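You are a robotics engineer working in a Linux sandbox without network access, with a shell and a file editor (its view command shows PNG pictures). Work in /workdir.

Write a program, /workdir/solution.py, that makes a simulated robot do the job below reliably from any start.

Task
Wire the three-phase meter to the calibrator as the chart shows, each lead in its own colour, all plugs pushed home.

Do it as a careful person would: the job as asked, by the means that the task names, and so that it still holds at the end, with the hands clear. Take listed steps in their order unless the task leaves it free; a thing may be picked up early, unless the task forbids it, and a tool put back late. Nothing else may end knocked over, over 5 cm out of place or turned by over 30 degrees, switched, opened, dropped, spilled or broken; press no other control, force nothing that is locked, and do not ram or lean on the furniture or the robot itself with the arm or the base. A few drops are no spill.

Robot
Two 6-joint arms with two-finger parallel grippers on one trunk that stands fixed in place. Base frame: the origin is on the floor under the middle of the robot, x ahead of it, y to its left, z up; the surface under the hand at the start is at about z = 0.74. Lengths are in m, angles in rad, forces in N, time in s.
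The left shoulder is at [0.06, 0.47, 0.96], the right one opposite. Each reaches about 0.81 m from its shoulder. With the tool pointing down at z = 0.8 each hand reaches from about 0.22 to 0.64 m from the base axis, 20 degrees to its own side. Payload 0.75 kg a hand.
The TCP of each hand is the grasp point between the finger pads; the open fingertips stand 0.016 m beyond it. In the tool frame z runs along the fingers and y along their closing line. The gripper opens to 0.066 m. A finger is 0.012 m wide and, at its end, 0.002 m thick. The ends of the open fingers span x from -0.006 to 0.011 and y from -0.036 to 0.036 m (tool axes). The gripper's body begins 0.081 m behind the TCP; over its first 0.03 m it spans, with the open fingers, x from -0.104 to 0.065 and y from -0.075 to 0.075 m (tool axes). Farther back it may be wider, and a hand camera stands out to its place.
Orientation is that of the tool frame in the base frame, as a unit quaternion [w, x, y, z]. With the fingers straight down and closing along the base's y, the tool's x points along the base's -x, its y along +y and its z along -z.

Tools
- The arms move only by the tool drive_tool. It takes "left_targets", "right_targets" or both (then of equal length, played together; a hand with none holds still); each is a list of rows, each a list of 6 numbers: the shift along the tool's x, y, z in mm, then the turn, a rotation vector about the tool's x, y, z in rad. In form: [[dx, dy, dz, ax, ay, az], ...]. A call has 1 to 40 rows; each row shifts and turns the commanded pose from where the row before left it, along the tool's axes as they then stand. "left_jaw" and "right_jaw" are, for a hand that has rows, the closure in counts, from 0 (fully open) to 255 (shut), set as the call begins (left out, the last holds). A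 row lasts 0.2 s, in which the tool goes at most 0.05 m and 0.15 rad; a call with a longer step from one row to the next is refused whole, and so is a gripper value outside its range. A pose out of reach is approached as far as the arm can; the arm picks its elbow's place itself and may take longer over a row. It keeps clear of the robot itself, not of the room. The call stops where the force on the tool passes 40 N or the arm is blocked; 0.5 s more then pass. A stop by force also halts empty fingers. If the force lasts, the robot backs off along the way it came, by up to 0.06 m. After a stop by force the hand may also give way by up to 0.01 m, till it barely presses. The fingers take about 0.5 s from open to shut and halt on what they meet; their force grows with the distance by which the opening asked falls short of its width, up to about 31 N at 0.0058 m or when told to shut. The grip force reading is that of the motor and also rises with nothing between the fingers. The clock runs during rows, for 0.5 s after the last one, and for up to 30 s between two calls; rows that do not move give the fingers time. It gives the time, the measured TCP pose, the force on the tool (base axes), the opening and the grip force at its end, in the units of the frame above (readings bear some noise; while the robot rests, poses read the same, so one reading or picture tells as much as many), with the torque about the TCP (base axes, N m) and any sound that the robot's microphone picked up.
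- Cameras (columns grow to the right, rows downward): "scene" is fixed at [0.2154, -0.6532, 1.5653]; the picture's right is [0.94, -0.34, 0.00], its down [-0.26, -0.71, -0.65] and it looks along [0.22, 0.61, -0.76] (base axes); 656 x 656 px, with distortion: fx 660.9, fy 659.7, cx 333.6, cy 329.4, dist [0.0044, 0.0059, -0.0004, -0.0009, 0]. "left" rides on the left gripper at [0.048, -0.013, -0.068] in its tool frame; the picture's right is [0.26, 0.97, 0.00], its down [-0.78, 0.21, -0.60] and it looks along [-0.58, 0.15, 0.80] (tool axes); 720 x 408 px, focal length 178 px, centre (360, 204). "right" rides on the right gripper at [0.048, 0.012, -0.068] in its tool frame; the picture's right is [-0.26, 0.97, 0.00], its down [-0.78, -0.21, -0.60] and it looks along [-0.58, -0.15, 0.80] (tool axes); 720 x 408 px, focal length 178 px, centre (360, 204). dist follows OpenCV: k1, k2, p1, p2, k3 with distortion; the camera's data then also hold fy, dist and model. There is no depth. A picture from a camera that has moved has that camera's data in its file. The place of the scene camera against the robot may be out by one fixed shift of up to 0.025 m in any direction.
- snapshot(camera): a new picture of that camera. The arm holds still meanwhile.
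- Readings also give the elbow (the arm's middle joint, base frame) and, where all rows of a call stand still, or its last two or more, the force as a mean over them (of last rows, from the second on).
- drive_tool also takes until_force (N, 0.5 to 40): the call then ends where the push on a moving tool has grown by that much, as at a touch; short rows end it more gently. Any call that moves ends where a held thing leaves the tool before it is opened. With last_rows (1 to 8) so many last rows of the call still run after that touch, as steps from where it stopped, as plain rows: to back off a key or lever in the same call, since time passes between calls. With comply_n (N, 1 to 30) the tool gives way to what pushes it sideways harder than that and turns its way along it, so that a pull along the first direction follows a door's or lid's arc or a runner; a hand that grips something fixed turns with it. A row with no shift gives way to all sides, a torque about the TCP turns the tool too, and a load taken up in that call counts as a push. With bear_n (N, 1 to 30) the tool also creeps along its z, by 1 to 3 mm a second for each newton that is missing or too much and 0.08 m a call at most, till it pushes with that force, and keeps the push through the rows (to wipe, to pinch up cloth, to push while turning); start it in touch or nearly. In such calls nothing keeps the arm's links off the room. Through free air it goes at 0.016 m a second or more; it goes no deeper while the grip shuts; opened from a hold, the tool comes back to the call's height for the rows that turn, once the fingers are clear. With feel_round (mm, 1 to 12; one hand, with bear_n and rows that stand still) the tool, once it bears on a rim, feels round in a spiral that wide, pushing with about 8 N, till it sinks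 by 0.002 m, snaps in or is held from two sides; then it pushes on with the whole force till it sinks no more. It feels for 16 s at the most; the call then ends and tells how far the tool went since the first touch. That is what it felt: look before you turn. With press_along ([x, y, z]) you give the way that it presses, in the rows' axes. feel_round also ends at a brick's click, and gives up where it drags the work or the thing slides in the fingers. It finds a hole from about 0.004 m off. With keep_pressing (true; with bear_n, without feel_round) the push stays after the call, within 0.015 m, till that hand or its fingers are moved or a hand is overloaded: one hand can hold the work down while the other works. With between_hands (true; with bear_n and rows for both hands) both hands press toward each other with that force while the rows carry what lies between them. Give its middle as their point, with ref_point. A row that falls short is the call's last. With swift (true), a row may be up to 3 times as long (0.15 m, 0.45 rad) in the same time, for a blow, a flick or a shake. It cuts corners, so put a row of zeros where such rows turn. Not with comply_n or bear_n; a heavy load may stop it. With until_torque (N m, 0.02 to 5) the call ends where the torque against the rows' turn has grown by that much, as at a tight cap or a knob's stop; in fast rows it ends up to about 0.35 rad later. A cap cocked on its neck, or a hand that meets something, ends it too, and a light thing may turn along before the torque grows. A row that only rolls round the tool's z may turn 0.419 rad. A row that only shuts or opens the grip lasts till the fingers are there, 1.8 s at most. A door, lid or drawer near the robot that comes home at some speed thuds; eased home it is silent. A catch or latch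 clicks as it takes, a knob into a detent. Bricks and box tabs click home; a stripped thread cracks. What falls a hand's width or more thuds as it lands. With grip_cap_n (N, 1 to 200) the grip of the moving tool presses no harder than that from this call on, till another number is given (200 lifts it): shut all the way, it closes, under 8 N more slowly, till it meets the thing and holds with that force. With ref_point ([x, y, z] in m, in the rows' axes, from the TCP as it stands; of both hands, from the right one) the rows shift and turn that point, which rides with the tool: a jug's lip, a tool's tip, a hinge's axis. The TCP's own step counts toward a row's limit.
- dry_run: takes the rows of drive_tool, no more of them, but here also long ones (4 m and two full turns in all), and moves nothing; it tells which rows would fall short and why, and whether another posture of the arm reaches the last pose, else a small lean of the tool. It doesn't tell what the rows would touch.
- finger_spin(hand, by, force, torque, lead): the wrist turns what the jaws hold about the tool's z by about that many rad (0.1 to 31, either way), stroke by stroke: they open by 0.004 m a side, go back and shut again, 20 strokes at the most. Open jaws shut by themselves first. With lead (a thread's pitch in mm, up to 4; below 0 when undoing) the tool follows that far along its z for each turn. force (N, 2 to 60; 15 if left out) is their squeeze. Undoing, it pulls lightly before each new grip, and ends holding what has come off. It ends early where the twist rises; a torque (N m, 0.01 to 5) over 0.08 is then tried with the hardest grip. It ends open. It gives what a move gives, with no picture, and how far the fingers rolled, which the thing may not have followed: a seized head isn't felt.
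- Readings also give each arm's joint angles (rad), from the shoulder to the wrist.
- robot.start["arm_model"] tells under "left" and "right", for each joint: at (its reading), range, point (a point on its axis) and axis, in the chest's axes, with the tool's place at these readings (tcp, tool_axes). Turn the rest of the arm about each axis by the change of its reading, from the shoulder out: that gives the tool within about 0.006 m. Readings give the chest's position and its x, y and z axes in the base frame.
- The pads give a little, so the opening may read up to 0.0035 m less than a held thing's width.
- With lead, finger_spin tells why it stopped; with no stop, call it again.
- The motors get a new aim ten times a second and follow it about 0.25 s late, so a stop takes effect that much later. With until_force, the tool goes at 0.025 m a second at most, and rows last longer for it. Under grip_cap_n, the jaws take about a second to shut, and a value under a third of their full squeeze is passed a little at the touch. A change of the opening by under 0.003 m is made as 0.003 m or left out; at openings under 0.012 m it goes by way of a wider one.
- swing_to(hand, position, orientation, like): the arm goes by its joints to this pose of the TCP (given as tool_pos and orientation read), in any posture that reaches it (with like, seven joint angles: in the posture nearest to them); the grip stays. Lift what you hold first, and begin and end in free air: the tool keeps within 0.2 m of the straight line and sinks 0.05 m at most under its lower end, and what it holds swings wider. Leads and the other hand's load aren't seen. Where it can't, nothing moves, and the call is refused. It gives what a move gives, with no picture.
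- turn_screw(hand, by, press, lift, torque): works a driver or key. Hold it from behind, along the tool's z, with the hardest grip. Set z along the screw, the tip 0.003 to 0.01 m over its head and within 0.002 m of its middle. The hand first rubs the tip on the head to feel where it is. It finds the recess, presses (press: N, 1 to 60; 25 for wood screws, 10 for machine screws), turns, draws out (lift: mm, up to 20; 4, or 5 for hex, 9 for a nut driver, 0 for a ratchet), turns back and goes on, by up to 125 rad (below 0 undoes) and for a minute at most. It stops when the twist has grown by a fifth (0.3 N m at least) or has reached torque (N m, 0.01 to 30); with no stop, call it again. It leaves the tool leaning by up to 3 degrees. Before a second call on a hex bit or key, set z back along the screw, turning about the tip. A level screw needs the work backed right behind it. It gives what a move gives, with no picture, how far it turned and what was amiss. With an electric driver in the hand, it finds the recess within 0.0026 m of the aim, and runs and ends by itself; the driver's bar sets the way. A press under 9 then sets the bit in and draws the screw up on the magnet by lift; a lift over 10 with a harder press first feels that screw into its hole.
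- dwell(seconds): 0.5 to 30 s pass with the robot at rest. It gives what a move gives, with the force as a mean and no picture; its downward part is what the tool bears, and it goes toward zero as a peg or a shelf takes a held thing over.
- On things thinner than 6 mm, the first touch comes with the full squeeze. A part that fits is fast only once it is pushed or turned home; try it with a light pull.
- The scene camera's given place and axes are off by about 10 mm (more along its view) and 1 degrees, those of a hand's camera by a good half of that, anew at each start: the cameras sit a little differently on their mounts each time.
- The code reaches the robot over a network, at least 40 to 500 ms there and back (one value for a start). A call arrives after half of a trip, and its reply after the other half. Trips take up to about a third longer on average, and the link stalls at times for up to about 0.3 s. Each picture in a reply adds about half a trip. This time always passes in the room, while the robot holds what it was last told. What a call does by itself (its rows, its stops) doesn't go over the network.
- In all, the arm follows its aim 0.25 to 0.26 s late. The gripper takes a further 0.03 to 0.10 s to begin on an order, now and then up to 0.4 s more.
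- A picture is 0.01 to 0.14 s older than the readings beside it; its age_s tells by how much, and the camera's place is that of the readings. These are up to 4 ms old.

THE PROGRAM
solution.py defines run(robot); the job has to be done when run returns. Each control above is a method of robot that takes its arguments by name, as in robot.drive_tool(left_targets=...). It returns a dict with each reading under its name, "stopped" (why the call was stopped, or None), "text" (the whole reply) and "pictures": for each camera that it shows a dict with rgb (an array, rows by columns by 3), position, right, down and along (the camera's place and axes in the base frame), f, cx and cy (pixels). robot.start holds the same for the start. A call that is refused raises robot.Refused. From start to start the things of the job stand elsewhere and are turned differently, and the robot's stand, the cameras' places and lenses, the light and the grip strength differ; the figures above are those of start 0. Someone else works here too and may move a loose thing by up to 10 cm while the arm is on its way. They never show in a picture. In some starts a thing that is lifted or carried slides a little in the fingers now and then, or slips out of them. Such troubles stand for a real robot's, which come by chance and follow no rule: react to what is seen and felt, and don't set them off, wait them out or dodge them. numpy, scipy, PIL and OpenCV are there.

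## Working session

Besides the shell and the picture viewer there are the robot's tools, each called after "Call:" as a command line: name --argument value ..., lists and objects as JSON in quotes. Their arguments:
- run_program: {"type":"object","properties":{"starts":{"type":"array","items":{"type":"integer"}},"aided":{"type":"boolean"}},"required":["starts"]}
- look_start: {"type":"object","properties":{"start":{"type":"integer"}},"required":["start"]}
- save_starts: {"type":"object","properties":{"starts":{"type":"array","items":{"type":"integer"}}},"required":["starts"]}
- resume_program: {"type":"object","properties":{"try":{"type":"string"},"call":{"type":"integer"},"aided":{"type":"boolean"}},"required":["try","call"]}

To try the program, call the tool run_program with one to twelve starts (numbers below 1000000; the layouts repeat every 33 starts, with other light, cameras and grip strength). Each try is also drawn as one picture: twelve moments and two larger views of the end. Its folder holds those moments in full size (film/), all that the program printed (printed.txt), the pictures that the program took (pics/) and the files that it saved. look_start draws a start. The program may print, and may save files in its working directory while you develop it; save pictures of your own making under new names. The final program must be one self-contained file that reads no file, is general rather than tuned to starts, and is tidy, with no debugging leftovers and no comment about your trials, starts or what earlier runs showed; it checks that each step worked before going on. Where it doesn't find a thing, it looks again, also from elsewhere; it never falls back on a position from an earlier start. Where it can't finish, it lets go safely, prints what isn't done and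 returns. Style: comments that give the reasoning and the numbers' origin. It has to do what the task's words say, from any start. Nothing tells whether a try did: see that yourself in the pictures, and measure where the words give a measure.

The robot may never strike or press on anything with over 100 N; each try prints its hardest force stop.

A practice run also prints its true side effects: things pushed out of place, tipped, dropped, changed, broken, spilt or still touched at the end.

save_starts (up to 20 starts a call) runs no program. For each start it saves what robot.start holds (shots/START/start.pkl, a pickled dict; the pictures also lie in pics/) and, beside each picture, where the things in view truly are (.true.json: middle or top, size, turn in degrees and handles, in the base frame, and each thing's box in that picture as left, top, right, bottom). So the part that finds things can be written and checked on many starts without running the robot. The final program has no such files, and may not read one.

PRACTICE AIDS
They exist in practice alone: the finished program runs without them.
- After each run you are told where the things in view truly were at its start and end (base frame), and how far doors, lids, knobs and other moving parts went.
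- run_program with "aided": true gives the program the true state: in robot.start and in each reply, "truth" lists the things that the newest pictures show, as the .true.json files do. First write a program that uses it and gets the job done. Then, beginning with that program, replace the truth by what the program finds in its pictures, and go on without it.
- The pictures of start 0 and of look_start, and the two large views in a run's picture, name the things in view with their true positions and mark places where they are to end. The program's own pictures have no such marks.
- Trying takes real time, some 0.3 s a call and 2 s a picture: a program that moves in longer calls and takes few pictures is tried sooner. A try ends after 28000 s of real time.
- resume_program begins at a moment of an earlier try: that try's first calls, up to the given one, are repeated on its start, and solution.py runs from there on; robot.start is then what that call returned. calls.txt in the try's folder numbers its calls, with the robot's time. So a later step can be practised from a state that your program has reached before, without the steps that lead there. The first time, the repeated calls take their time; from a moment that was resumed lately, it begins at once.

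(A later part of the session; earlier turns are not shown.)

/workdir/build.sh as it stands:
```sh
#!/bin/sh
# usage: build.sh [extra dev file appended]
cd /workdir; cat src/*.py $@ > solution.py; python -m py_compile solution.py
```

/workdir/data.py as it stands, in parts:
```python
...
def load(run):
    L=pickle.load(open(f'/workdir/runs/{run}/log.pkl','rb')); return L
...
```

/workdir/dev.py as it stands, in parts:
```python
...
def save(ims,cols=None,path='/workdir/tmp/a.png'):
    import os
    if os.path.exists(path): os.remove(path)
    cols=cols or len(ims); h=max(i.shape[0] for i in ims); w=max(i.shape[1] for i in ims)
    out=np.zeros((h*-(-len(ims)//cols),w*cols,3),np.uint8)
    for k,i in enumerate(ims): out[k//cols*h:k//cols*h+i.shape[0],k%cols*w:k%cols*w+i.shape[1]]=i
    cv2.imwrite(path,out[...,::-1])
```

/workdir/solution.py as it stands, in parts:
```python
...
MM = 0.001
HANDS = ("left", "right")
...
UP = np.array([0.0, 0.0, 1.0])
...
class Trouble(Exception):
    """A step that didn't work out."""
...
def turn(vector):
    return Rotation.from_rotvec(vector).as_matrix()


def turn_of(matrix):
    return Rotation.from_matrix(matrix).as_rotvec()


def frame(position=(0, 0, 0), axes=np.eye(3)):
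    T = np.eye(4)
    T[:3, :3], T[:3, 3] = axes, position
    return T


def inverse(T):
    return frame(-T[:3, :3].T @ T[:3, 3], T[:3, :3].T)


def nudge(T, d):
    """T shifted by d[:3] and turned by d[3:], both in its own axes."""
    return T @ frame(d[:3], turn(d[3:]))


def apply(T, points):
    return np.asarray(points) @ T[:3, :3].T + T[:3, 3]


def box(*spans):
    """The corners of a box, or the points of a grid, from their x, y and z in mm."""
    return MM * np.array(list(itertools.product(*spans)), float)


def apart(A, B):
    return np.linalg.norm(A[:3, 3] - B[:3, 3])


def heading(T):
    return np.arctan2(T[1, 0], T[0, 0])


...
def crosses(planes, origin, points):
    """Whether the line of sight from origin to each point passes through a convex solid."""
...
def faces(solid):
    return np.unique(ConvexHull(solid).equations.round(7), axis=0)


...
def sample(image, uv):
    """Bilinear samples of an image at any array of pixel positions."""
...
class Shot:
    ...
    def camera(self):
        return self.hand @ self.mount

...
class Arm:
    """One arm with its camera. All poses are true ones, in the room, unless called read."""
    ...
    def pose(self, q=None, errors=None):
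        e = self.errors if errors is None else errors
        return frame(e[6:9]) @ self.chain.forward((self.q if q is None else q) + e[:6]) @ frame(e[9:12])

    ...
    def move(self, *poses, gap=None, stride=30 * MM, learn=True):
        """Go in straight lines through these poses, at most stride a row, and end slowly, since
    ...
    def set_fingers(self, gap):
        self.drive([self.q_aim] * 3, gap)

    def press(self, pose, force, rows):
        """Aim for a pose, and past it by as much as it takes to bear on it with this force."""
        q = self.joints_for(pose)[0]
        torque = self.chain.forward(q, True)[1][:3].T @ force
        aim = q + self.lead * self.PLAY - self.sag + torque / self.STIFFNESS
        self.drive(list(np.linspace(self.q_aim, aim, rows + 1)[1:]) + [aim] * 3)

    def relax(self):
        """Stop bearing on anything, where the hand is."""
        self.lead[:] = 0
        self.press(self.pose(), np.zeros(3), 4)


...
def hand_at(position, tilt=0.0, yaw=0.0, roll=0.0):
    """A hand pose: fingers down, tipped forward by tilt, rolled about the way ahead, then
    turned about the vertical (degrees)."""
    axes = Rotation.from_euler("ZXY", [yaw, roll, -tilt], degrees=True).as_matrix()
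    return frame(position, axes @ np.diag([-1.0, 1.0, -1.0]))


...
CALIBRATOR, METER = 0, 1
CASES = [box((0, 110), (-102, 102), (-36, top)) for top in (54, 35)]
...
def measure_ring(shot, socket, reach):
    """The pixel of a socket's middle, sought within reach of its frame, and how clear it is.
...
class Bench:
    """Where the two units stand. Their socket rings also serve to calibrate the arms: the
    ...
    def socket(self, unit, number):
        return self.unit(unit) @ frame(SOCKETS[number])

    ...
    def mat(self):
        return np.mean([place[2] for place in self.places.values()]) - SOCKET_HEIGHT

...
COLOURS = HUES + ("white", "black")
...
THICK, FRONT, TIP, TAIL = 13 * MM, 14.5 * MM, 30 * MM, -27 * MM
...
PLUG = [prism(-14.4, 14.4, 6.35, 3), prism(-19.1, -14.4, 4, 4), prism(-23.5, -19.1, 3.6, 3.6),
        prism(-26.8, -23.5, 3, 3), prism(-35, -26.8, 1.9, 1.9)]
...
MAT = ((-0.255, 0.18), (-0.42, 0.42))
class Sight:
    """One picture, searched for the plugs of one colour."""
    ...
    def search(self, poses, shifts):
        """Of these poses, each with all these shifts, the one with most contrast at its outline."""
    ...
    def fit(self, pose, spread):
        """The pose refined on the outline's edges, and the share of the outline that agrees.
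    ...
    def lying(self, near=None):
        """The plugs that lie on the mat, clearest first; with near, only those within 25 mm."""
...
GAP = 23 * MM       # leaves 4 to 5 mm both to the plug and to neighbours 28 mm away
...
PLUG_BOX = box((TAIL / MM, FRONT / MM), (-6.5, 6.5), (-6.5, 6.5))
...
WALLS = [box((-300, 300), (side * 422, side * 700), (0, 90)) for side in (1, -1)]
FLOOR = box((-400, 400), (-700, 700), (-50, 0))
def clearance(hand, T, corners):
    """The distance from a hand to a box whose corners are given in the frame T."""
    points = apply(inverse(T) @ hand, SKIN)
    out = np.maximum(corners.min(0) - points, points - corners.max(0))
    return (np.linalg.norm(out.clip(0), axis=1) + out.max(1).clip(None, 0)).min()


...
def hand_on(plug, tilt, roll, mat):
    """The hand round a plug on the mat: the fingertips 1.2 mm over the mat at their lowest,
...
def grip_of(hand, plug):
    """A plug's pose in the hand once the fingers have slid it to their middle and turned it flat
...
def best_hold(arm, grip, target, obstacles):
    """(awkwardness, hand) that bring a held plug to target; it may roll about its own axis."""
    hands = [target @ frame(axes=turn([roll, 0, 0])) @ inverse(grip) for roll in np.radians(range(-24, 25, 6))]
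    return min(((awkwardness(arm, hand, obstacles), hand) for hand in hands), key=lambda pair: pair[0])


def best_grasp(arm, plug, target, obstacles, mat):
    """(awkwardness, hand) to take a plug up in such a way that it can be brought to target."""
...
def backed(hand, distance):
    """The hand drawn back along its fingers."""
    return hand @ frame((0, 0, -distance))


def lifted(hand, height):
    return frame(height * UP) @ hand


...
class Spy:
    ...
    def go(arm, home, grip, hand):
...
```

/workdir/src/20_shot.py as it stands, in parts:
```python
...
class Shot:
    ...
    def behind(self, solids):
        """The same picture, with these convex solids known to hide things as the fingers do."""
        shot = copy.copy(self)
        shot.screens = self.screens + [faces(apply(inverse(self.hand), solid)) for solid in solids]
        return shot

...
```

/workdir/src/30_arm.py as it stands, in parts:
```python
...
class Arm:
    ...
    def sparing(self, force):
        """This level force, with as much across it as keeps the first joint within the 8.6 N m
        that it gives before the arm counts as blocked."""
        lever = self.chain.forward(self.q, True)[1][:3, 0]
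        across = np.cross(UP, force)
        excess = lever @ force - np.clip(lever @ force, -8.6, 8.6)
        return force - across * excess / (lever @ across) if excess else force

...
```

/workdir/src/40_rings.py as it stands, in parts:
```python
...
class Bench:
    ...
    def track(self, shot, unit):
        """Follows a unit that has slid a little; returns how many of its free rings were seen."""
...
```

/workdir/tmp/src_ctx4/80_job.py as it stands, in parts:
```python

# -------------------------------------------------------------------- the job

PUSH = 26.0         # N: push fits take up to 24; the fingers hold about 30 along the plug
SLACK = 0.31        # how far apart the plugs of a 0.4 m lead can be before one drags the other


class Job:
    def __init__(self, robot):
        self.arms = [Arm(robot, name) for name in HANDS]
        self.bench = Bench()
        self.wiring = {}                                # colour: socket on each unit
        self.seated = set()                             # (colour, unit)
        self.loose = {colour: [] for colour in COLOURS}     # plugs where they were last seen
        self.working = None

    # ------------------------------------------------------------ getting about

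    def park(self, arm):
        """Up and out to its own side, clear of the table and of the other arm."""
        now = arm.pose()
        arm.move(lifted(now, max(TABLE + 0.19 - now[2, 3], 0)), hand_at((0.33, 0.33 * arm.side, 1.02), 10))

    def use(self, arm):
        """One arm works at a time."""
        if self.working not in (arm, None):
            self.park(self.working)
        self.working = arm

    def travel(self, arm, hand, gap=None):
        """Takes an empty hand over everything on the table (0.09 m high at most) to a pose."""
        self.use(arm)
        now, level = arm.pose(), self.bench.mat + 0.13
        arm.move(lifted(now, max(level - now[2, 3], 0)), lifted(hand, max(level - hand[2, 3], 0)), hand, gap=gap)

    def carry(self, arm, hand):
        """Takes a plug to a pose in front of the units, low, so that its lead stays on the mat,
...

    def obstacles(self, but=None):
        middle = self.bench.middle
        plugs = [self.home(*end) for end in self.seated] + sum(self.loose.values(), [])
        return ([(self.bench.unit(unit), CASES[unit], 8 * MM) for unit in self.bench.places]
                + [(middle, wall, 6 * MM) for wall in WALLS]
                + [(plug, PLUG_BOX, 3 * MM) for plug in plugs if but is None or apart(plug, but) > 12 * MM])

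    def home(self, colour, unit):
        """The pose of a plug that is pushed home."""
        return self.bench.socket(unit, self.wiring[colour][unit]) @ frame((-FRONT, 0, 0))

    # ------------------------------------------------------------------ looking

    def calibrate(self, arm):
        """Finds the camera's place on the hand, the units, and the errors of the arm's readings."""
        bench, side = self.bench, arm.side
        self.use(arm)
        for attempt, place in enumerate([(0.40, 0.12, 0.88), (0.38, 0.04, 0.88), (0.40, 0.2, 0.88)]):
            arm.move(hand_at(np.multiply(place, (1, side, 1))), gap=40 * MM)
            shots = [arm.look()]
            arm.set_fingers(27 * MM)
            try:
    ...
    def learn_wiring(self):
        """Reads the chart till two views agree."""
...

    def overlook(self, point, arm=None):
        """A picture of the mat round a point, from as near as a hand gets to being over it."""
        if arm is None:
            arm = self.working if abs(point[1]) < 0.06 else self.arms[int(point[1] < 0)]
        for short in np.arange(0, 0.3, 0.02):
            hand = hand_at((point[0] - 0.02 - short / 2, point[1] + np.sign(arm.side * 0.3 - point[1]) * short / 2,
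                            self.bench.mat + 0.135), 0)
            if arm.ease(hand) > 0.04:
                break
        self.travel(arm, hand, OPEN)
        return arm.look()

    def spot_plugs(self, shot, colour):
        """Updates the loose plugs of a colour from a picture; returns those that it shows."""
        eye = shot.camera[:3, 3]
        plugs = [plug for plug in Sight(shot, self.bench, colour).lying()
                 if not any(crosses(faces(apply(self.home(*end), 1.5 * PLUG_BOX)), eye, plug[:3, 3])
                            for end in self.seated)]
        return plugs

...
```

```bash
cd /workdir; python - <<'EOF'
s=open('src/80_job.py').read()
def cut(a,b): return s[s.index(a):s.index(b)]
calibrate=cut('    def calibrate(self','    def overlook(self')
overlook=cut('    def overlook(self','    def spot_plugs(self')
about=cut('    def park(self','    def obstacles(self')
new='''

# -------------------------------------------------------------------- the job

SLACK = 0.31        # how far apart the plugs of a 0.4 m lead can be before one drags the other
UNITS = {CALIBRATOR: "calibrator", METER: "meter"}


def drawn(hand, socket, distance, height=0.0):
    """The hand drawn straight out from a socket, and raised."""
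    return frame(height * UP - distance * socket[:3, 0]) @ hand


class Job:
    def __init__(self, robot):
        self.arms = [Arm(robot, name) for name in HANDS]
        self.bench = Bench()
        self.wiring = {}        # colour: its socket on each unit
        self.fitted = {}        # (colour, unit) of each plug in its socket: whether it is home
        self.loose = {colour: [] for colour in COLOURS}     # plugs where they were last seen
        self.mistaken = []      # (colour, pose) of what looked like a plug, but not from near
        self.working = None     # the arm
        self.held = None        # the colour of the plug that it holds,
        self.grip = None        # and the plug's pose in the hand

    # ------------------------------------------------------------ getting about

'''+about+'''    def obstacles(self, but=None):
        """What the hand has to mind. A loose plug gives way to the slope of a finger, which is
        4 mm into it when the fingertip just passes it."""
        plugs = ([(self.home(*end), PLUG_BOX, 3 * MM, 0.5 * MM) for end in self.fitted]
                 + [(plug, PLUG_BOX, 3 * MM, -4 * MM) for plugs in self.loose.values() for plug in plugs])
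        return ([(self.bench.unit(unit), CASES[unit], 8 * MM, 2 * MM) for unit in self.bench.places]
                + [(self.bench.middle, wall, 6 * MM, 1.5 * MM) for wall in WALLS]
                + [plug for plug in plugs if but is None or apart(plug[0], but) > 12 * MM])

    def home(self, colour, unit):
        """The pose of a plug that is pushed home."""
        return self.bench.socket(unit, self.wiring[colour][unit]) @ frame((-FRONT, 0, 0))

    # ------------------------------------------------------------------ looking

'''+calibrate+overlook+'''    def screened(self, shot, but=None):
        """A picture, with what the held plug and those in their sockets hide left out."""
        plugs = [self.home(*end) for end in self.fitted if end != but]
        if self.held:
            plugs.append(shot.hand @ self.grip)
        return shot.behind([apply(plug, np.vstack(PLUG[:4])) for plug in plugs])

    def spot_plugs(self, shot, colour, near=None):
        """(agreement, pose) of the loose plugs of a colour in a picture, clearest first."""
        eye = shot.camera[:3, 3]
        fitted = [faces(apply(self.home(*end), 1.3 * PLUG_BOX)) for end in self.fitted if end[0] == colour]
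        return [(agree, plug) for agree, plug in Sight(self.screened(shot), self.bench, colour).lying(near)
                if not any(crosses(solid, eye, plug[:3, 3]) for solid in fitted)
                and (agree > 0.9 or not any(c == colour and apart(plug, T) < 8 * MM for c, T in self.mistaken))]

    def find(self, colour, count):
        """So many loose plugs of a colour: sought where they were last seen, then all over."""
        middle = self.bench.middle
        points = [plug[:3, 3] for plug in self.loose[colour]]
        sweep = [apply(middle, (x, y, 0)) for x in (-0.13, 0.03) for y in np.arange(-0.33, 0.34, 0.11)
                 if x < 0 or abs(y) > 0.25]
        sweep.sort(key=lambda point: min((np.linalg.norm(point - last) for last in points), default=point[1]))
        points += sweep
        found, checked = [], []
        while points and len(found) < count:
            point = points.pop(0)
            if any(np.linalg.norm((plug[:3, 3] - point)[:2]) < 15 * MM for plug in found):
                continue
            shot = self.overlook(point)
            checked.append(point)
            for agree, plug in self.spot_plugs(shot, colour):
                note("see", colour, agree, plug)
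                if any(apart(plug, other) < 12 * MM for other in found):
                    continue
                # From afar a shadow may pass for a plug: a doubtful one is looked at from above.
                distances = [np.linalg.norm((plug[:3, 3] - other)[:2]) for other in checked]
                if distances[-1] < (0.12 if agree > 0.88 else 0.04):
                    found.append(plug)
                elif min(distances) > 0.04:
                    points.insert(0, plug[:3, 3])
        if len(found) < count:
            raise Trouble(f"a {colour} plug isn't to be found")
        self.loose[colour] = sorted(found[:count], key=lambda plug: -plug[1, 3])
        note("found", colour, *self.loose[colour])
        return self.loose[colour]

    def list_leads(self):
        """The colours in the order to work in: side by side, the lead nearest the units first,
        so that none is drawn across another that still waits."""
        middle = self.bench.middle
        shots = [self.overlook(apply(middle, (0.02, y, 0))) for y in (0.29, 0.35, -0.29, -0.35)]
        for colour in COLOURS:
            plugs = self.loose[colour]
            for _, plug in sorted((seen for shot in shots for seen in self.spot_plugs(shot, colour)),
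                                  key=lambda seen: -seen[0]):
                if len(plugs) < 2 and all(apart(plug, other) > 12 * MM for other in plugs):
                    plugs.append(plug)

        def turn_of_lead(colour):
            y = np.mean([apply(inverse(middle), plug[:3, 3])[1] for plug in self.loose[colour]] or [-1])
            return y < 0, abs(y)

        return sorted(COLOURS, key=turn_of_lead)

    def check_grip(self, shot):
        """Updates the held plug's pose in the hand from a picture: it may have slid or fallen."""
        colour = self.held
        if shot.gap < 3 * MM:
            self.held = None
            raise Trouble(f"the {colour} plug has slipped out of the fingers")
        sight, expected = Sight(shot, self.bench, colour), shot.hand @ self.grip
        # One picture tells little along its line of sight, so trust the height that the mat gave.
        plug, agree = sight.fit(expected, [1.5 * MM, 0.2 * MM, 0.05 * MM, 0.01, 0.002, 0.005])
        note("in hand", colour, inverse(expected) @ plug, agree, shot.gap)
        if agree < 0.75:
            poses = [nudge(expected, [0, 0, 0, 0, pitch, 0]) for pitch in np.radians(range(-40, 41, 4))]
            start = sight.search(poses, box(range(-16, 17), [0], range(-8, 9)))
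            other = sight.fit(start, [2 * MM, 0.3 * MM, 2 * MM, 0.02, 0.08, 0.01])
            note("in hand 2", colour, inverse(expected) @ other[0], other[1])
            if other[1] > agree + 0.25:
                plug, agree = other
        if agree < 0.4:
            raise Trouble(f"the {colour} plug isn't seen between the fingers")
        self.grip = inverse(shot.hand) @ plug

    def examine(self, colour, unit):
        """Looks at a plug in its socket; returns how far it stands out, None if that is unclear."""
        end = colour, unit
        _, hand, arm = self.who_takes(self.home(*end), None)
        if hand is None:
            raise Trouble(f"no hand gets at the {colour} plug in the {UNITS[unit]}")
        readings = []
        for back, height in ((20 * MM, 35 * MM), (35 * MM, 25 * MM), (5 * MM, 50 * MM)):
            view = drawn(backed(hand, height), self.home(*end), back)
            if arm is self.working and apart(arm.pose(), view) < 0.08:
                arm.move(view, gap=45 * MM, stride=15 * MM)
            else:
                self.travel(arm, view, 45 * MM)
            shot = arm.look()
            self.bench.track(self.screened(shot), unit)
            home = self.home(*end)
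            sight = Sight(self.screened(shot, but=end), self.bench, colour)
            start = sight.search([nudge(home, [0, 0, 0, roll, 0, 0]) for roll in (0, 0.4, -0.4)],
                                 box(np.arange(-14, 3, 0.5), [0], [0]))
            plug, agree = sight.fit(start, [2 * MM, 0.3 * MM, 0.3 * MM, 0.2, 0.03, 0.03])
            empty = measure_ring(sight.shot, home @ frame((FRONT, 0, 0)), 2 * MM)[1]
            note("examine", colour, unit, inverse(home) @ plug, agree, "empty", empty)
            if agree > 0.55:
                readings.append(-(inverse(home) @ plug)[0, 3])
                if readings[0] < 2 * MM:
                    break
            elif empty > 0.55:
                del self.fitted[end]
                self.loose[colour].append(drawn(home, home, 50 * MM))
                raise Trouble(f"the {colour} plug isn't in the {UNITS[unit]}'s socket")
        return np.median(readings) if readings else None

    # ------------------------------------------------------------------ handling

    def close_on(self, arm, colour, plug, hand):
        """Lowers the hand the last 3 cm round a plug and shuts it."""
        # Short steps in one direction, since each tells where the joints come to rest.
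        for height in (22, 14, 7):
            arm.move(backed(hand, height * MM), gap=GAP, stride=5 * MM)
        arm.move(hand, stride=4 * MM, learn=False)
        miss = apply(inverse(hand), arm.pose()[:3, 3])
        note("down", miss * 1000, arm.force, "tilt/roll", np.degrees(np.arcsin(hand[2, :2])))
        if miss[2] < -4 * MM:
            raise Trouble(f"the fingers met something beside the {colour} plug")
        arm.set_fingers(0)
        note("shut", arm.gap, grip_of(arm.pose(), plug))
        if not THICK - 3.5 * MM < arm.gap < THICK + 1 * MM:
            raise Trouble(f"the fingers shut to {arm.gap / MM:.1f} mm on the {colour} plug")
        self.held, self.grip = colour, grip_of(arm.pose(), plug)

    def let_go(self, arm):
        """Opens the fingers no wider than there is room for, and draws them up."""
        arm.relax()
        arm.set_fingers(max(GAP - 2 * MM, arm.gap))
        self.held = None
        arm.move(backed(arm.pose(), 35 * MM), stride=6 * MM, learn=False)

    def pick(self, arm, colour, plug, hand, target):
        """Takes a plug up from the mat."""
        self.travel(arm, backed(hand, 45 * MM), 30 * MM)
        arm.move(backed(hand, 30 * MM), stride=5 * MM)
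        shot = arm.look()
        for other, plugs in self.loose.items():     # its neighbours may have been dragged about
            for k, last in enumerate(plugs):
                if 12 * MM < apart(last, plug) < 70 * MM:
                    plugs[k] = min([T for _, T in self.spot_plugs(shot, other, last)] or [last],
                                   key=lambda T: apart(T, last))
        seen = [T for _, T in self.spot_plugs(shot, colour, plug)]
        if not seen:
            self.mistaken.append((colour, plug))
            raise Trouble(f"the {colour} plug isn't where it was seen")
        last, plug = plug, min(seen, key=lambda T: apart(T, plug))
        note("close", colour, plug, inverse(last) @ plug)
        self.loose[colour] = [T for T in self.loose[colour] if apart(T, last) > 12 * MM] + [plug]
        cost, closer = best_grasp(arm, plug, target, self.obstacles(but=plug), self.bench.mat)
        if cost == np.inf:
            raise Trouble(f"there is no room to take the {colour} plug")
        if np.linalg.norm(turn_of(closer[:3, :3].T @ hand[:3, :3])) > 0.08 or apart(closer, hand) > 5 * MM:
            arm.move(backed(closer, 30 * MM), stride=8 * MM)
        note("cost", cost)
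        self.close_on(arm, colour, plug, closer)
        self.loose[colour].pop()
        arm.move(backed(closer, 35 * MM), stride=8 * MM, learn=False)

    def hold_for(self, arm, target):
        cost, hand = best_hold(arm, self.grip, target, self.obstacles(but=target))
        if cost == np.inf:
            raise Trouble(f"the {self.held} plug sits too badly in the fingers")
        return hand

    def insert(self, arm, colour, unit):
        """Puts the held plug into its socket."""
        home = self.home(colour, unit)
        self.carry(arm, drawn(self.hold_for(arm, home), home, 75 * MM, 25 * MM))
        # The socket takes a pin that is 2 mm off. Its height is what a picture tells least well.
        for height in (0, 0, 3 * MM, -3 * MM):
            shot = arm.look()
            self.check_grip(shot)
            self.bench.track(self.screened(shot), unit)
            home = self.home(colour, unit)
            hand = lifted(self.hold_for(arm, home), height)
            # The pin is 15 mm long: glide up to 5 mm from the panel, then some of it in, gently.
            arm.move(drawn(hand, home, 45 * MM, 5 * MM), stride=8 * MM)
            for distance in (36, 30, 25, 20):
                arm.move(drawn(hand, home, distance * MM), stride=5 * MM)
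            note("glide", inverse(home) @ arm.pose() @ self.grip, arm.force, "tilt/roll", np.degrees(np.arcsin(hand[2, :2])))
            friction = arm.force
            arm.press(drawn(hand, home, 9 * MM), 4 * home[:3, 0], 5)
            note("enter", inverse(home) @ arm.pose() @ self.grip, arm.force)
            if self.push(arm, colour, unit, hand, friction):
                return
            arm.relax()
            arm.move(drawn(hand, home, 30 * MM), drawn(hand, home, 55 * MM, 12 * MM), stride=8 * MM, learn=False)
        raise Trouble(f"the {colour} plug's pin doesn't find its socket")

    def push(self, arm, colour, unit, hand, friction):
        """Pushes a plug harder and harder till it snaps home, then lets go of it and looks.
        False, with the plug still held, if its pin stands on the panel instead.

        Rocking it about its pin lets it in with a few newtons less; from 17 N on it is also
        swayed by 1 degree, in case it is cocked. More than that would walk the unit about."""
        home = self.home(colour, unit)
        hand = drawn(hand, home, 3 * MM)
        mouth = home @ frame((FRONT, 0, 0))
        extra, arm.snapped = np.zeros(3), False
        for level in range(8, 30, 3):       # push fits take up to 24 N; the fingers hold about 30
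            if (hand - arm.pose())[:3, 3] @ home[:3, 0] > (10.5 * MM if level == 8 else 9 * MM):
                return False
            turns = [np.multiply([0.08, *[0.02 * (level > 16)] * 2], [np.sin(a), np.sin(a), np.cos(a)])
                     for a in np.arange(8) * np.pi / 2]
            force = arm.sparing(level * home[:3, 0])
            try:
                arm.press(hand, force + extra, 2, [mouth @ frame(axes=turn(t)) @ inverse(mouth) @ hand for t in turns])
            except Trouble as trouble:
                print(trouble)
                break
            note("push", level, inverse(home) @ arm.pose() @ self.grip, arm.force - friction, arm.snapped)
            if arm.snapped:
                break
            extra += 0.3 * (force + arm.force - friction)
        self.fitted[colour, unit] = arm.snapped
        self.let_go(arm)
        self.judge(colour, unit)
        return True

    def judge(self, colour, unit):
        """A plug that isn't home stands out by 4 mm or more; pictures tell that to about 1.5 mm."""
        out = self.examine(colour, unit)
        if out is not None:
            self.fitted[colour, unit] = bool(out < (3.5 * MM if self.fitted[colour, unit] else 1.5 * MM))
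        note("judged", colour, unit, self.fitted[colour, unit], out)

    def reseat(self, colour, unit):
        """Takes a new grip on a plug that isn't home, as its socket holds it, and pushes again."""
        out = self.examine(colour, unit)
        home = self.home(colour, unit)
        plug = drawn(home, home, 5 * MM if out is None else out)
        cost, hand, arm = self.who_takes(plug, home)
        if cost == np.inf:
            raise Trouble(f"no hand can push the {colour} plug home")
        self.travel(arm, backed(hand, 30 * MM), 30 * MM)
        self.close_on(arm, colour, plug, hand)
        if not self.push(arm, colour, unit, frame((home - plug)[:3, 3]) @ arm.pose(), np.zeros(3)):
            self.let_go(arm)

    def lay(self, arm, spot):
        """Lays the held plug on the mat."""
        self.carry(arm, lifted(self.hold_for(arm, spot), 40 * MM))
        self.check_grip(arm.look())
        hand = self.hold_for(arm, spot)
        hand = lifted(hand, max(MM - clearance(hand, self.bench.middle, FLOOR), 0))
        arm.move(lifted(hand, 12 * MM), stride=8 * MM)
        arm.move(hand, stride=4 * MM, learn=False)
        note("laid", self.held, arm.pose() @ self.grip, arm.force)
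        self.loose[self.held].append(spot)
        self.let_go(arm)

    # ------------------------------------------------------------------ deciding

    def who_takes(self, plug, target):
        """(awkwardness, hand, arm) of the best way to take a plug to target in one go."""
        obstacles = self.obstacles(but=plug)
        return min((best_grasp(arm, plug, target, obstacles, self.bench.mat) + (arm,) for arm in self.arms),
                   key=lambda way: way[0] + 5 * (way[2] is not self.working))

    def choose_spot(self, shot, grip, home, other):
        """Where the arm that took this picture had best lay a plug for the arm that reaches its
        socket: on bare mat, and near enough to the other end of its lead."""
        arm, middle = shot.arm, self.bench.middle
        taker = max(self.arms, key=lambda arm: min(arm.ease(hand_at(home[:3, 3], 25, 0, 10 * -arm.side)), 0.04)
                    + 1e-3 * (arm is shot.arm))
        clutter = Sight(shot, self.bench, "black").clutter()
        print_of_hand = box(range(-26, 31, 2), range(-20, 21, 2), [0])
        weight = np.exp(-0.5 * (print_of_hand[:, :2] ** 2).sum(1) / (16 * MM) ** 2)
        spots = []
        for x, y, yaw in itertools.product(np.arange(-0.2, -0.095, 0.01), np.arange(-0.14, 0.141, 0.01), range(-60, 61, 15)):
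            spot = frame((middle[0, 3] + x, y, self.bench.mat + THICK / 2), turn(np.radians(yaw) * UP))
            cells = (apply(inverse(middle) @ spot, print_of_hand)[:, 1::-1] - [MAT[1][0], MAT[0][0]]) / MM
            covered = sample(clutter, cells) @ weight / weight.sum()
            drag = max(apart(spot, other) - SLACK, 0)
            spots.append((250 * covered + 150 * drag + 0.15 * abs(yaw - 35 * np.sign(y - other[1, 3])), covered, spot))
        best = (np.inf, None)
        obstacles = self.obstacles()
        for cost, covered, spot in sorted(spots, key=lambda entry: entry[0]):
            if cost > best[0] - 8:
                break
            # Let go, the plug turns a little with its lead: leave room for that.
            turned = [hand_on(nudge(spot, [0, 0, 0, 0, 0, a]), 22, -6 * taker.side, self.bench.mat) for a in (-0.45, 0.45)]
            ease = min(taker.ease(hand) for hand in turned)
            if ease > 0.04:
                cost += 600 * max(0.065 - ease, 0) + best_hold(arm, grip, spot, obstacles)[0]
                if cost < best[0]:
                    best = (cost, spot, covered)
        if best[1] is None:
            raise Trouble("there is no place to lay the plug")
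        note("spot", best[1], best[0], best[2], clutter=clutter)
        return best[1]

    def step(self, colour):
        """Moves one plug of a lead: into its socket if it can, else within reach of the other arm."""
        units = sorted((unit for unit in UNITS if (colour, unit) not in self.fitted),
                       key=lambda unit: -self.bench.unit(unit)[1, 3])
        # The left plug goes to the left unit, so that the lead isn't crossed over itself.
        plugs = dict(zip(units, self.find(colour, len(units))))
        options = []
        for unit, plug in plugs.items():
            home, other = self.home(colour, unit), plugs.get(1 - unit, self.home(colour, 1 - unit))
            crossing = len(units) == 2 and (home[1, 3] - other[1, 3]) * (1 if unit == units[0] else -1) < -0.06
            aside = len(units) == 2 and apply(inverse(self.bench.middle), other[:3, 3])[0] > -0.06
            dragging = aside and apart(home, other) > SLACK
            cost, hand, arm = self.who_takes(plug, home)
            rank = 0 if cost < np.inf and not (crossing or dragging) else 1 if cost == np.inf else 2
            options.append(((rank, crossing, apart(home, other)), unit, plug, home, other, hand, arm))
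        (rank, _, _), unit, plug, home, other, hand, arm = min(options, key=lambda option: option[0])
        note("step", colour, unit, [(o[0][0], bool(o[0][1]), round(float(o[0][2]), 2)) for o in options], arm.name)
        self.bound = home, other
        if rank != 1:
            self.pick(arm, colour, plug, hand, home)
            self.insert(arm, colour, unit)
            return
        cost, hand, arm = self.who_takes(plug, None)
        if cost == np.inf:
            raise Trouble(f"no hand can take the {colour} plug where it lies")
        shot = self.overlook((self.bench.middle[0, 3] - 0.15, 0.0, 0), arm)
        spot = self.choose_spot(shot, grip_of(hand, plug), home, other)
        hand = best_grasp(arm, plug, spot, self.obstacles(but=plug), self.bench.mat)[1]
        self.pick(arm, colour, plug, hand, spot)
        self.lay(arm, spot)

    def free_hand(self):
        """After a trouble: a plug that is still held is laid down, and the fingers drawn up."""
        arm = self.working
        try:
            if self.held:
                arm.relax()
                self.carry(arm, hand_at((self.bench.middle[0, 3] - 0.13, 0.04 * arm.side, self.bench.mat + 0.11), 10))
                self.lay(arm, self.choose_spot(arm.look(), self.grip, *self.bound))
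                return
        except Trouble as trouble:
            print(trouble)
            note("TROUBLE 2", trouble)
        if self.held:       # as low as the fingers go, so that it doesn't fall
            self.loose[self.held].append(arm.pose())
            arm.move(lifted(arm.pose(), 4 * MM - clearance(arm.pose(), self.bench.middle, FLOOR)), stride=8 * MM, learn=False)
        self.let_go(arm)

    def wire(self, colour):
        """Works on a lead till both its plugs are home; three steps do it when nothing goes wrong."""
        for _ in range(10):
            ends = [(colour, unit) for unit in UNITS]
            if all(self.fitted.get(end) for end in ends):
                return
            checkpoint(self)
            try:
                proud = [end for end in ends if self.fitted.get(end) is False]
                self.reseat(*proud[0]) if proud else self.step(colour)
            except Trouble as trouble:
                print(trouble)
                note("TROUBLE", trouble)
                self.free_hand()

    def prepare(self):
        self.park(self.arms[0])
        for arm in self.arms[::-1]:
            self.calibrate(arm)
        self.learn_wiring()
        self.order = self.list_leads()
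        note("order", self.order, [len(v) for v in self.loose.values()])

    def inspect(self):
        for end in sorted(self.fitted, key=lambda end: self.home(*end)[1, 3]):
            try:
                self.judge(*end)
            except Trouble as trouble:
                print(trouble)
                note("TROUBLE", trouble)
'''
open('src/80_job.py','w').write(new)
EOF
cat > tmp/devhook.py <<'EOF'


# ---- development only
import pickle, time, traceback, os
np.set_printoptions(precision=2, suppress=True, linewidth=250)
DEV = {"calls": 0, "t": 0.0, "shots": [], "log": None, "robot": None, "start": None, "troubles": 0, "most": 6}


class Enough(Exception):
    pass


def fmt(v):
    if isinstance(v, np.ndarray) and v.shape == (4, 4):
        r = np.degrees(turn_of(v[:3, :3]))
        return "<%.1f %.1f %.1f | %.1f %.1f %.1f>" % (*(v[:3, 3] * 1000), *r)
    if isinstance(v, float):
        return "%.4g" % v
    return str(v)


def note(*a, **k):
    if DEV["log"] is None:
        DEV["log"] = open("note.txt", "w")
    DEV["log"].write("%d %.0fs " % (DEV["calls"], DEV["t"]) + " ".join(fmt(v) for v in a) + "\n")
    DEV["log"].flush()
    for n, v in k.items():
        np.save("%s_%d.npy" % (n, DEV["calls"]), v.astype(np.float16))
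    if a[0] == "TROUBLE":
        DEV["troubles"] += 1
        if DEV["troubles"] > DEV["most"]:
            raise Enough


class Spy:
    def __init__(self, robot):
        self.robot, self.start, self.Refused = robot, robot.start, robot.Refused

    def __getattr__(self, name):
        def call(**k):
            DEV["calls"] += 1
            r = getattr(self.robot, name)(**k)
            DEV["t"] = r.get("time_s", DEV["t"])
            extra = [l for l in r["text"].split("\n") if l and not l.startswith(("left", "right", "chest", "time", "stops so", "head pan"))]
            if extra and (name != "snapshot" or "heard" in r["text"]):
                note("TEXT", extra)
            if r.get("truth") and name == "snapshot":
                DEV["truth"] = r["truth"]
            return r
        return call


def look(self):
    picture = self.robot.snapshot(camera=self.name)["pictures"][self.name]
    shot = self.shot(picture)
    job = DEV.get("job")
    truth = DEV.pop("truth", None)
    pickle.dump(dict(hand=self.name, picture=dict(picture), q=self.q, gap=self.gap, errors=self.errors.copy(),
                     places=dict(job.bench.places), fitted=dict(job.fitted), held=job.held, grip=job.grip, wiring=job.wiring, truth=truth),
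                open("shot_%04d.pkl" % DEV["calls"], "wb"))
    if truth and job.held:
        P = shot.hand @ job.grip
        near = [t for t in truth if t["name"] == job.held + " plug"]
        if near:
            t = min(near, key=lambda t: np.linalg.norm(np.array(t["centre"]) - P[:3, 3]))
            note("  truth held", (np.array(t["centre"]) - apply(P, [1.5 * MM, 0, 0])) * 1000, t.get("yaw"), t.get("tilt"),
                 "believed", np.degrees([heading(P) - np.pi / 2, np.arcsin(P[2, 0])]))
    return shot


Arm.look = look
KEEP = ("errors", "sag", "lead", "aim", "q_aim", "q", "read", "gap", "force")


def checkpoint(job):
    state = dict(arms=[{k: getattr(a, k) for k in KEEP} for a in job.arms], places=job.bench.places,
                 job={k: v for k, v in job.__dict__.items() if k not in ("arms", "bench", "working")},
                 working=job.working and job.working.name, calls=DEV["calls"])
    pickle.dump(state, open("state_%04d.pkl" % DEV["calls"], "wb"))
    note("checkpoint")


def dev_job(robot, state=None):
    spy = Spy(robot)
    if state:
        spy.start = pickle.load(open(os.path.dirname(state) + "/start.pkl", "rb"))
        state = pickle.load(open(state, "rb"))
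    DEV["start"] = {k: ({c: dict(p) for c, p in v.items()} if k == "pictures" else v) for k, v in spy.start.items()}
    pickle.dump(DEV["start"], open("start.pkl", "wb"))
    job = DEV["job"] = Job(spy)
    if state:
        for a, s in zip(job.arms, state["arms"]):
            a.__dict__.update(s)
        job.bench.places = state["places"]
        job.__dict__.update(state["job"])
        job.working = {a.name: a for a in job.arms}.get(state["working"])
        DEV["calls"] = state["calls"]
    return job
EOF
cat > tmp/run1.py <<'EOF'


def run(robot):
    job = dev_job(robot)
    try:
        job.prepare()
        for colour in job.order:
            job.wire(colour)
        checkpoint(job)
        job.inspect()
        job.overlook((0.42, 0.0, 0))
        job.park(job.working)
    except Exception:
        note(traceback.format_exc())
        print(traceback.format_exc()[-200:])
    print(sum(job.fitted.values()), "home")
EOF
./build.sh tmp/devhook.py tmp/run1.py; python -m pyflakes solution.py 2>&1 | head; df -h /workdir | tail -1; du -sh runs
```

```text
python3.13: No module named pyflakes
/dev/vda        252G  2.7G   79G   4% /
1.2G	runs
```

Call:
run_program --starts '[0,1,3,5]' --aided true

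```text
start 0: the program ran to its end; ended at 559 s after 323 calls; force stops 0; side effects: none; picture: runs/026_start0/film.png
truly, at the start (base frame, m): red lead middle [0.433, 0.241, 0.751]; red plug middle [0.559, 0.255, 0.754], turned -90.0 degrees; red plug middle [0.559, 0.227, 0.754], turned -90.0 degrees; yellow lead middle [0.434, -0.325, 0.751]; yellow plug middle [0.56, -0.311, 0.754], turned -90.0 degrees; yellow plug middle [0.56, -0.339, 0.754], turned -90.0 degrees; blue lead middle [0.433, 0.297, 0.751]; blue plug middle [0.559, 0.311, 0.754], turned -90.0 degrees; blue plug middle [0.559, 0.283, 0.754], turned -90.0 degrees; black lead middle [0.434, -0.437, 0.751]; black plug middle [0.56, -0.423, 0.754], turned -90.0 degrees; black plug middle [0.56, -0.451, 0.754], turned -90.0 degrees; green lead middle [0.433, 0.185, 0.751]; green plug middle [0.559, 0.199, 0.754], turned -90.0 degrees; green plug middle [0.559, 0.171, 0.754], turned -90.0 degrees; white lead middle [0.434, -0.381, 0.751]
truly, at the end (base frame, m): red lead middle [0.362, 0.103, 0.758]; red plug middle [0.513, 0.115, 0.784], turned -90.0 degrees; red plug middle [0.408, -0.025, 0.763], turned -136.0 degrees; yellow lead middle [0.434, -0.325, 0.751]; yellow plug middle [0.56, -0.311, 0.754], turned -90.0 degrees; yellow plug middle [0.56, -0.339, 0.754], turned -90.0 degrees; blue lead middle [0.434, 0.297, 0.751]; blue plug middle [0.56, 0.311, 0.754], turned -90.0 degrees; blue plug middle [0.56, 0.283, 0.754], turned -90.0 degrees; black lead middle [0.434, -0.437, 0.751]; black plug middle [0.56, -0.423, 0.754], turned -90.0 degrees; black plug middle [0.56, -0.451, 0.754], turned -90.0 degrees; green lead middle [0.408, -0.137, 0.765]; green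 plug middle [0.513, -0.013, 0.784], turned -90.0 degrees; green plug middle [0.513, -0.255, 0.784], turned -90.0 degrees; white lead middle [0.434, -0.381, 0.751]
the red plug isn't where it was seen
a red plug isn't to be found
the red plug isn't where it was seen
a red plug isn't to be found
a red plug isn't to be found
the red plug isn't where it was seen
a red plug isn't to be found
ur)
    ~~~~~~~~^^^^^^^^
  File "solution.py", line 1466, in wire
    note("TROUBLE", trouble)
    ~~~~^^^^^^^^^^^^^^^^^^^^
  File "solution.py", line 1515, in note
    raise Enough
<run_path>.Enough

3 home

start 1: the program ran to its end; ended at 1031 s after 509 calls; force stops 0; side effects: cal white lead a is still touched; picture: runs/026_start1/film.png
truly, at the start (base frame, m): red lead middle [0.434, 0.291, 0.751]; red plug middle [0.559, 0.305, 0.754], turned -90.0 degrees; red plug middle [0.559, 0.277, 0.754], turned -90.0 degrees; yellow lead middle [0.434, -0.275, 0.751]; yellow plug middle [0.559, -0.261, 0.754], turned -90.0 degrees; yellow plug middle [0.559, -0.289, 0.754], turned -90.0 degrees; blue lead middle [0.434, 0.347, 0.751]; blue plug middle [0.559, 0.361, 0.754], turned -90.0 degrees; blue plug middle [0.559, 0.333, 0.754], turned -90.0 degrees; black lead middle [0.434, -0.387, 0.751]; black plug middle [0.559, -0.373, 0.754], turned -90.0 degrees; black plug middle [0.559, -0.401, 0.754], turned -90.0 degrees; green lead middle [0.434, 0.235, 0.751]; green plug middle [0.559, 0.249, 0.754], turned -90.0 degrees; green plug middle [0.559, 0.221, 0.754], turned -90.0 degrees; white lead middle [0.434, -0.331, 0.751]
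truly, at the end (base frame, m): red lead middle [0.409, 0.039, 0.765]; red plug middle [0.515, 0.164, 0.784], turned -90.0 degrees; red plug middle [0.515, -0.076, 0.784], turned -91.0 degrees; yellow lead middle [0.415, -0.003, 0.768]; yellow plug middle [0.515, 0.132, 0.784], turned -89.0 degrees; yellow plug middle [0.515, -0.14, 0.784], turned -90.0 degrees; blue lead middle [0.415, -0.038, 0.768]; blue plug middle [0.515, 0.1, 0.784], turned -89.0 degrees; black lead middle [0.434, -0.387, 0.751]; black plug middle [0.56, -0.373, 0.754], turned -90.0 degrees; black plug middle [0.56, -0.401, 0.754], turned -90.0 degrees; green lead middle [0.409, -0.085, 0.765]; green plug middle [0.515, 0.036, 0.784], turned -90.0 degrees; white lead middle [0.324, -0.116, 0.759]; white plug middle [0.436, -0.11, 0.807], turned -90.0 degrees; white plug middle [0.397, -0.024, 0.764], turned -70.0 degrees
the white plug isn't seen between the fingers
the white plug isn't seen between the fingers
the white plug isn't seen between the fingers
the white plug isn't seen between the fingers
the white plug isn't seen between the fingers
the white plug isn't seen between the fingers
the white plug isn't seen between the fingers
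the white plug isn't seen between the fingers
the white plug isn't seen between the fingers
the white plug isn't seen between the fingers
the white plug isn't seen between the fingers
the white plug isn't seen between the fingers
the white plug isn't seen between the fingers
ur)
    ~~~~~~~~^^^^^^^^
  File "solution.py", line 1466, in wire
    note("TROUBLE", trouble)
    ~~~~^^^^^^^^^^^^^^^^^^^^
  File "solution.py", line 1515, in note
    raise Enough
<run_path>.Enough

8 home

start 3: the program ran to its end; ended at 938 s after 495 calls; force stops 0; side effects: none; picture: runs/026_start3/film.png
truly, at the start (base frame, m): red lead middle [0.434, 0.191, 0.751]; red plug middle [0.559, 0.205, 0.754], turned -90.0 degrees; red plug middle [0.559, 0.177, 0.754], turned -90.0 degrees; yellow lead middle [0.434, -0.375, 0.751]; yellow plug middle [0.559, -0.361, 0.754], turned -90.0 degrees; yellow plug middle [0.559, -0.389, 0.754], turned -90.0 degrees; blue lead middle [0.434, 0.247, 0.751]; blue plug middle [0.559, 0.261, 0.754], turned -90.0 degrees; blue plug middle [0.559, 0.233, 0.754], turned -90.0 degrees; black lead middle [0.434, -0.487, 0.751]; black plug middle [0.559, -0.473, 0.754], turned -90.0 degrees; black plug middle [0.559, -0.501, 0.754], turned -90.0 degrees; green lead middle [0.434, 0.135, 0.751]; green plug middle [0.559, 0.149, 0.754], turned -90.0 degrees; green plug middle [0.559, 0.121, 0.754], turned -90.0 degrees; white lead middle [0.434, -0.431, 0.751]
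truly, at the end (base frame, m): red lead middle [0.407, -0.058, 0.767]; red plug middle [0.514, 0.065, 0.784], turned -90.0 degrees; red plug middle [0.514, -0.176, 0.784], turned -90.0 degrees; yellow lead middle [0.413, -0.094, 0.76]; yellow plug middle [0.514, 0.033, 0.784], turned -90.0 degrees; yellow plug middle [0.477, -0.286, 0.754], turned -154.0 degrees; blue lead middle [0.414, -0.137, 0.769]; blue plug middle [0.514, 0.001, 0.784], turned -90.0 degrees; blue plug middle [0.513, -0.272, 0.784], turned -91.0 degrees; black lead middle [0.434, -0.487, 0.751]; black plug middle [0.56, -0.473, 0.754], turned -90.0 degrees; black plug middle [0.56, -0.501, 0.754], turned -90.0 degrees; green lead middle [0.451, -0.216, 0.779]; green plug middle [0.514, -0.063, 0.784], turned -89.0 degrees; green plug middle [0.513, -0.304, 0.784], turned -91.0 degrees; white lead middle [0.434, -0.431, 0.751]
a yellow plug isn't to be found
a yellow plug isn't to be found
a yellow plug isn't to be found
a yellow plug isn't to be found
a yellow plug isn't to be found
a yellow plug isn't to be found
a yellow plug isn't to be found
ur)
    ~~~~~~~~^^^^^^^^
  File "solution.py", line 1466, in wire
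    note("TROUBLE", trouble)
    ~~~~^^^^^^^^^^^^^^^^^^^^
  File "solution.py", line 1515, in note
    raise Enough
<run_path>.Enough

7 home

start 5: the program ran to its end; ended at 887 s after 461 calls; force stops 0; side effects: none; picture: runs/026_start5/film.png
truly, at the start (base frame, m): red lead middle [0.433, 0.341, 0.751]; red plug middle [0.559, 0.355, 0.754], turned -90.0 degrees; red plug middle [0.559, 0.327, 0.754], turned -90.0 degrees; yellow lead middle [0.434, -0.225, 0.751]; yellow plug middle [0.56, -0.211, 0.754], turned -90.0 degrees; yellow plug middle [0.56, -0.239, 0.754], turned -90.0 degrees; blue lead middle [0.433, 0.397, 0.751]; blue plug middle [0.559, 0.411, 0.754], turned -90.0 degrees; blue plug middle [0.559, 0.383, 0.754], turned -90.0 degrees; black lead middle [0.434, -0.337, 0.751]; black plug middle [0.56, -0.323, 0.754], turned -90.0 degrees; black plug middle [0.56, -0.351, 0.754], turned -90.0 degrees; green lead middle [0.433, 0.285, 0.751]; green plug middle [0.559, 0.299, 0.754], turned -90.0 degrees; green plug middle [0.559, 0.271, 0.754], turned -90.0 degrees; white lead middle [0.434, -0.281, 0.751]
truly, at the end (base frame, m): red lead middle [0.409, 0.086, 0.765]; red plug middle [0.514, 0.215, 0.784], turned -90.0 degrees; red plug middle [0.514, -0.027, 0.784], turned -90.0 degrees; yellow lead middle [0.414, 0.047, 0.768]; yellow plug middle [0.514, 0.183, 0.784], turned -90.0 degrees; yellow plug middle [0.514, -0.09, 0.784], turned -90.0 degrees; blue lead middle [0.415, 0.013, 0.767]; blue plug middle [0.514, 0.151, 0.784], turned -89.0 degrees; blue plug middle [0.514, -0.122, 0.784], turned -90.0 degrees; black lead middle [0.434, -0.337, 0.751]; black plug middle [0.56, -0.323, 0.754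], turned -89.0 degrees; black plug middle [0.56, -0.351, 0.754], turned -90.0 degrees; green lead middle [0.428, -0.042, 0.767]; green plug middle [0.514, 0.087, 0.784], turned -90.0 degrees; green plug middle [0.514, -0.154, 0.784], turned -90.0 degrees; white lead middle [0.373, -0.098, 0.751]
the white plug isn't seen between the fingers
the white plug isn't seen between the fingers
the white plug isn't where it was seen
the white plug isn't where it was seen
a white plug isn't to be found
the white plug isn't where it was seen
the white plug isn't where it was seen
the white plug isn't where it was seen
ur)
    ~~~~~~~~^^^^^^^^
  File "solution.py", line 1466, in wire
    note("TROUBLE", trouble)
    ~~~~^^^^^^^^^^^^^^^^^^^^
  File "solution.py", line 1515, in note
    raise Enough
<run_path>.Enough

8 home
```

```bash
cd /workdir
for s in 0 1 3 5; do echo "== $s"; grep -E "push .*True|judged|enter|TROUBLE" runs/026_start$s/note.txt | awk '/enter/{e=$4" "$5" "$6} /push/{p=$4} /judged/{print $1,$4,$5,$6,$7,"level",p,"enter",e} /TROUBLE/{print $1,"T"}' | tr '\n' ';' ; echo; done; grep -E "track" runs/026_start1/note.txt | cut -c1-150 | head -20
```

```text
== 0
113 green 0 True -0.001081 level 14 enter <-9.0 -0.6 -0.2;139 green 1 True 0.0008766 level 8 enter <-7.6 -0.5 -1.4;189 red 0 True -0.001418 level 14 enter <-8.8 0.3 -0.1;195 T;222 T;234 T;261 T;288 T;296 T;323 T;note("TROUBLE", T;
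== 1
113 green 0 True -0.0007535 level 20 enter <-10.8 0.1 -3.3;142 green 1 True -0.0003915 level 17 enter <-12.2 0.9 -2.0;172 red 1 True 0.001437 level 17 enter <-9.3 -1.0 -1.7;198 red 0 True -0.00113 level 8 enter <-9.8 -0.3 -0.3;247 blue 0 True -0.0007624 level 14 enter <-10.5 0.3 -1.2;274 blue 1 True 0.00103 level 11 enter <-11.7 1.1 -1.9;324 yellow 1 True -9.102e-05 level 17 enter <-10.6 1.4 0.2;353 yellow 0 True -0.0002957 level 17 enter <-12.0 0.1 -2.0;367 T;372 T;391 T;396 T;415 T;420 T;439 T;444 T;461 T;466 T;485 T;490 T;509 T;note("TROUBLE", T;
== 3
113 green 0 True -0.0005303 level 11 enter <-9.6 -0.4 -0.6;138 green 1 True 0.0008728 level 8 enter <-10.3 -0.0 -0.9;186 red 0 True -0.0003775 level 8 enter <-10.8 0.3 -0.6;214 red 1 True 0.001888 level 14 enter <-10.1 -0.1 -1.5;263 blue 0 True -0.0004698 level 11 enter <-7.6 -0.4 -0.2;290 blue 1 True 0.001475 level 8 enter <-10.8 -0.4 -1.3;319 yellow 0 True -0.0001279 level 17 enter <-9.3 0.4 -2.5;343 T;368 T;395 T;420 T;445 T;470 T;495 T;note("TROUBLE", T;
== 5
110 green 0 True -0.0006595 level 11 enter <-7.9 -0.2 0.4;137 green 1 True 0.00127 level 11 enter <-8.9 -0.2 -1.1;170 red 1 True 0.00204 level 14 enter <-10.4 -0.0 -1.0;196 red 0 True -0.0004328 level 8 enter <-8.0 0.1 -0.2;250 blue 0 True -0.0004039 level 17 enter <-10.4 0.8 -1.9;281 blue 1 True 0.002635 level 11 enter <-11.3 0.6 -1.3;333 yellow 1 True 0.002023 level 11 enter <-10.3 -0.2 -1.2;362 yellow 0 True 0.000461 level 17 enter <-11.0 0.2 -2.1;376 T;381 T;392 T;402 T;430 T;441 T;451 T;461 T;note("TROUBLE", T;
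113 224s track 0 [3] [ 0.44 -0.67  0.    0.4 ] [0.03]
127 251s track 1 [0 1 2] [-1.48 -1.32 -0.01 -4.61] [0.31 0.14 0.27]
142 282s track 1 [0 1 2 3] [ 0.86  0.24 -0.01  0.9 ] [0.36 0.13 0.07 0.45]
156 312s track 1 [3 4] [1.13 0.6  0.   2.92] [0.03 0.08]
172 350s track 1 [2] [ 0.15  0.85 -0.   -0.14] [0.03]
186 379s track 0 [3 5] [ 0.54  0.05  0.   -3.07] [0.11 0.04]
198 400s track 0 [3 5] [ 0.28 -0.01  0.   -1.77] [0.05 0.04]
233 473s track 0 [5] [ 0.01 -0.03  0.    0.06] [0.]
247 501s track 0 [1 5] [0.09 0.06 0.   2.92] [0.04 0.04]
261 528s track 1 [0] [-0.43 -1.31 -0.    1.92] [0.08]
274 552s track 1 [0 2] [ 0.26  0.56 -0.   -3.37] [0.17 0.19]
309 626s track 1 [0] [-0.48 -0.36 -0.    2.17] [0.04]
324 657s track 1 [0] [ 0.85  0.42  0.   -3.8 ] [0.05]
338 687s track 0 [5] [0.35 0.1  0.   1.55] [0.03]
353 718s track 0 [5] [-0.03 -0.09  0.   -0.12] [0.]
```

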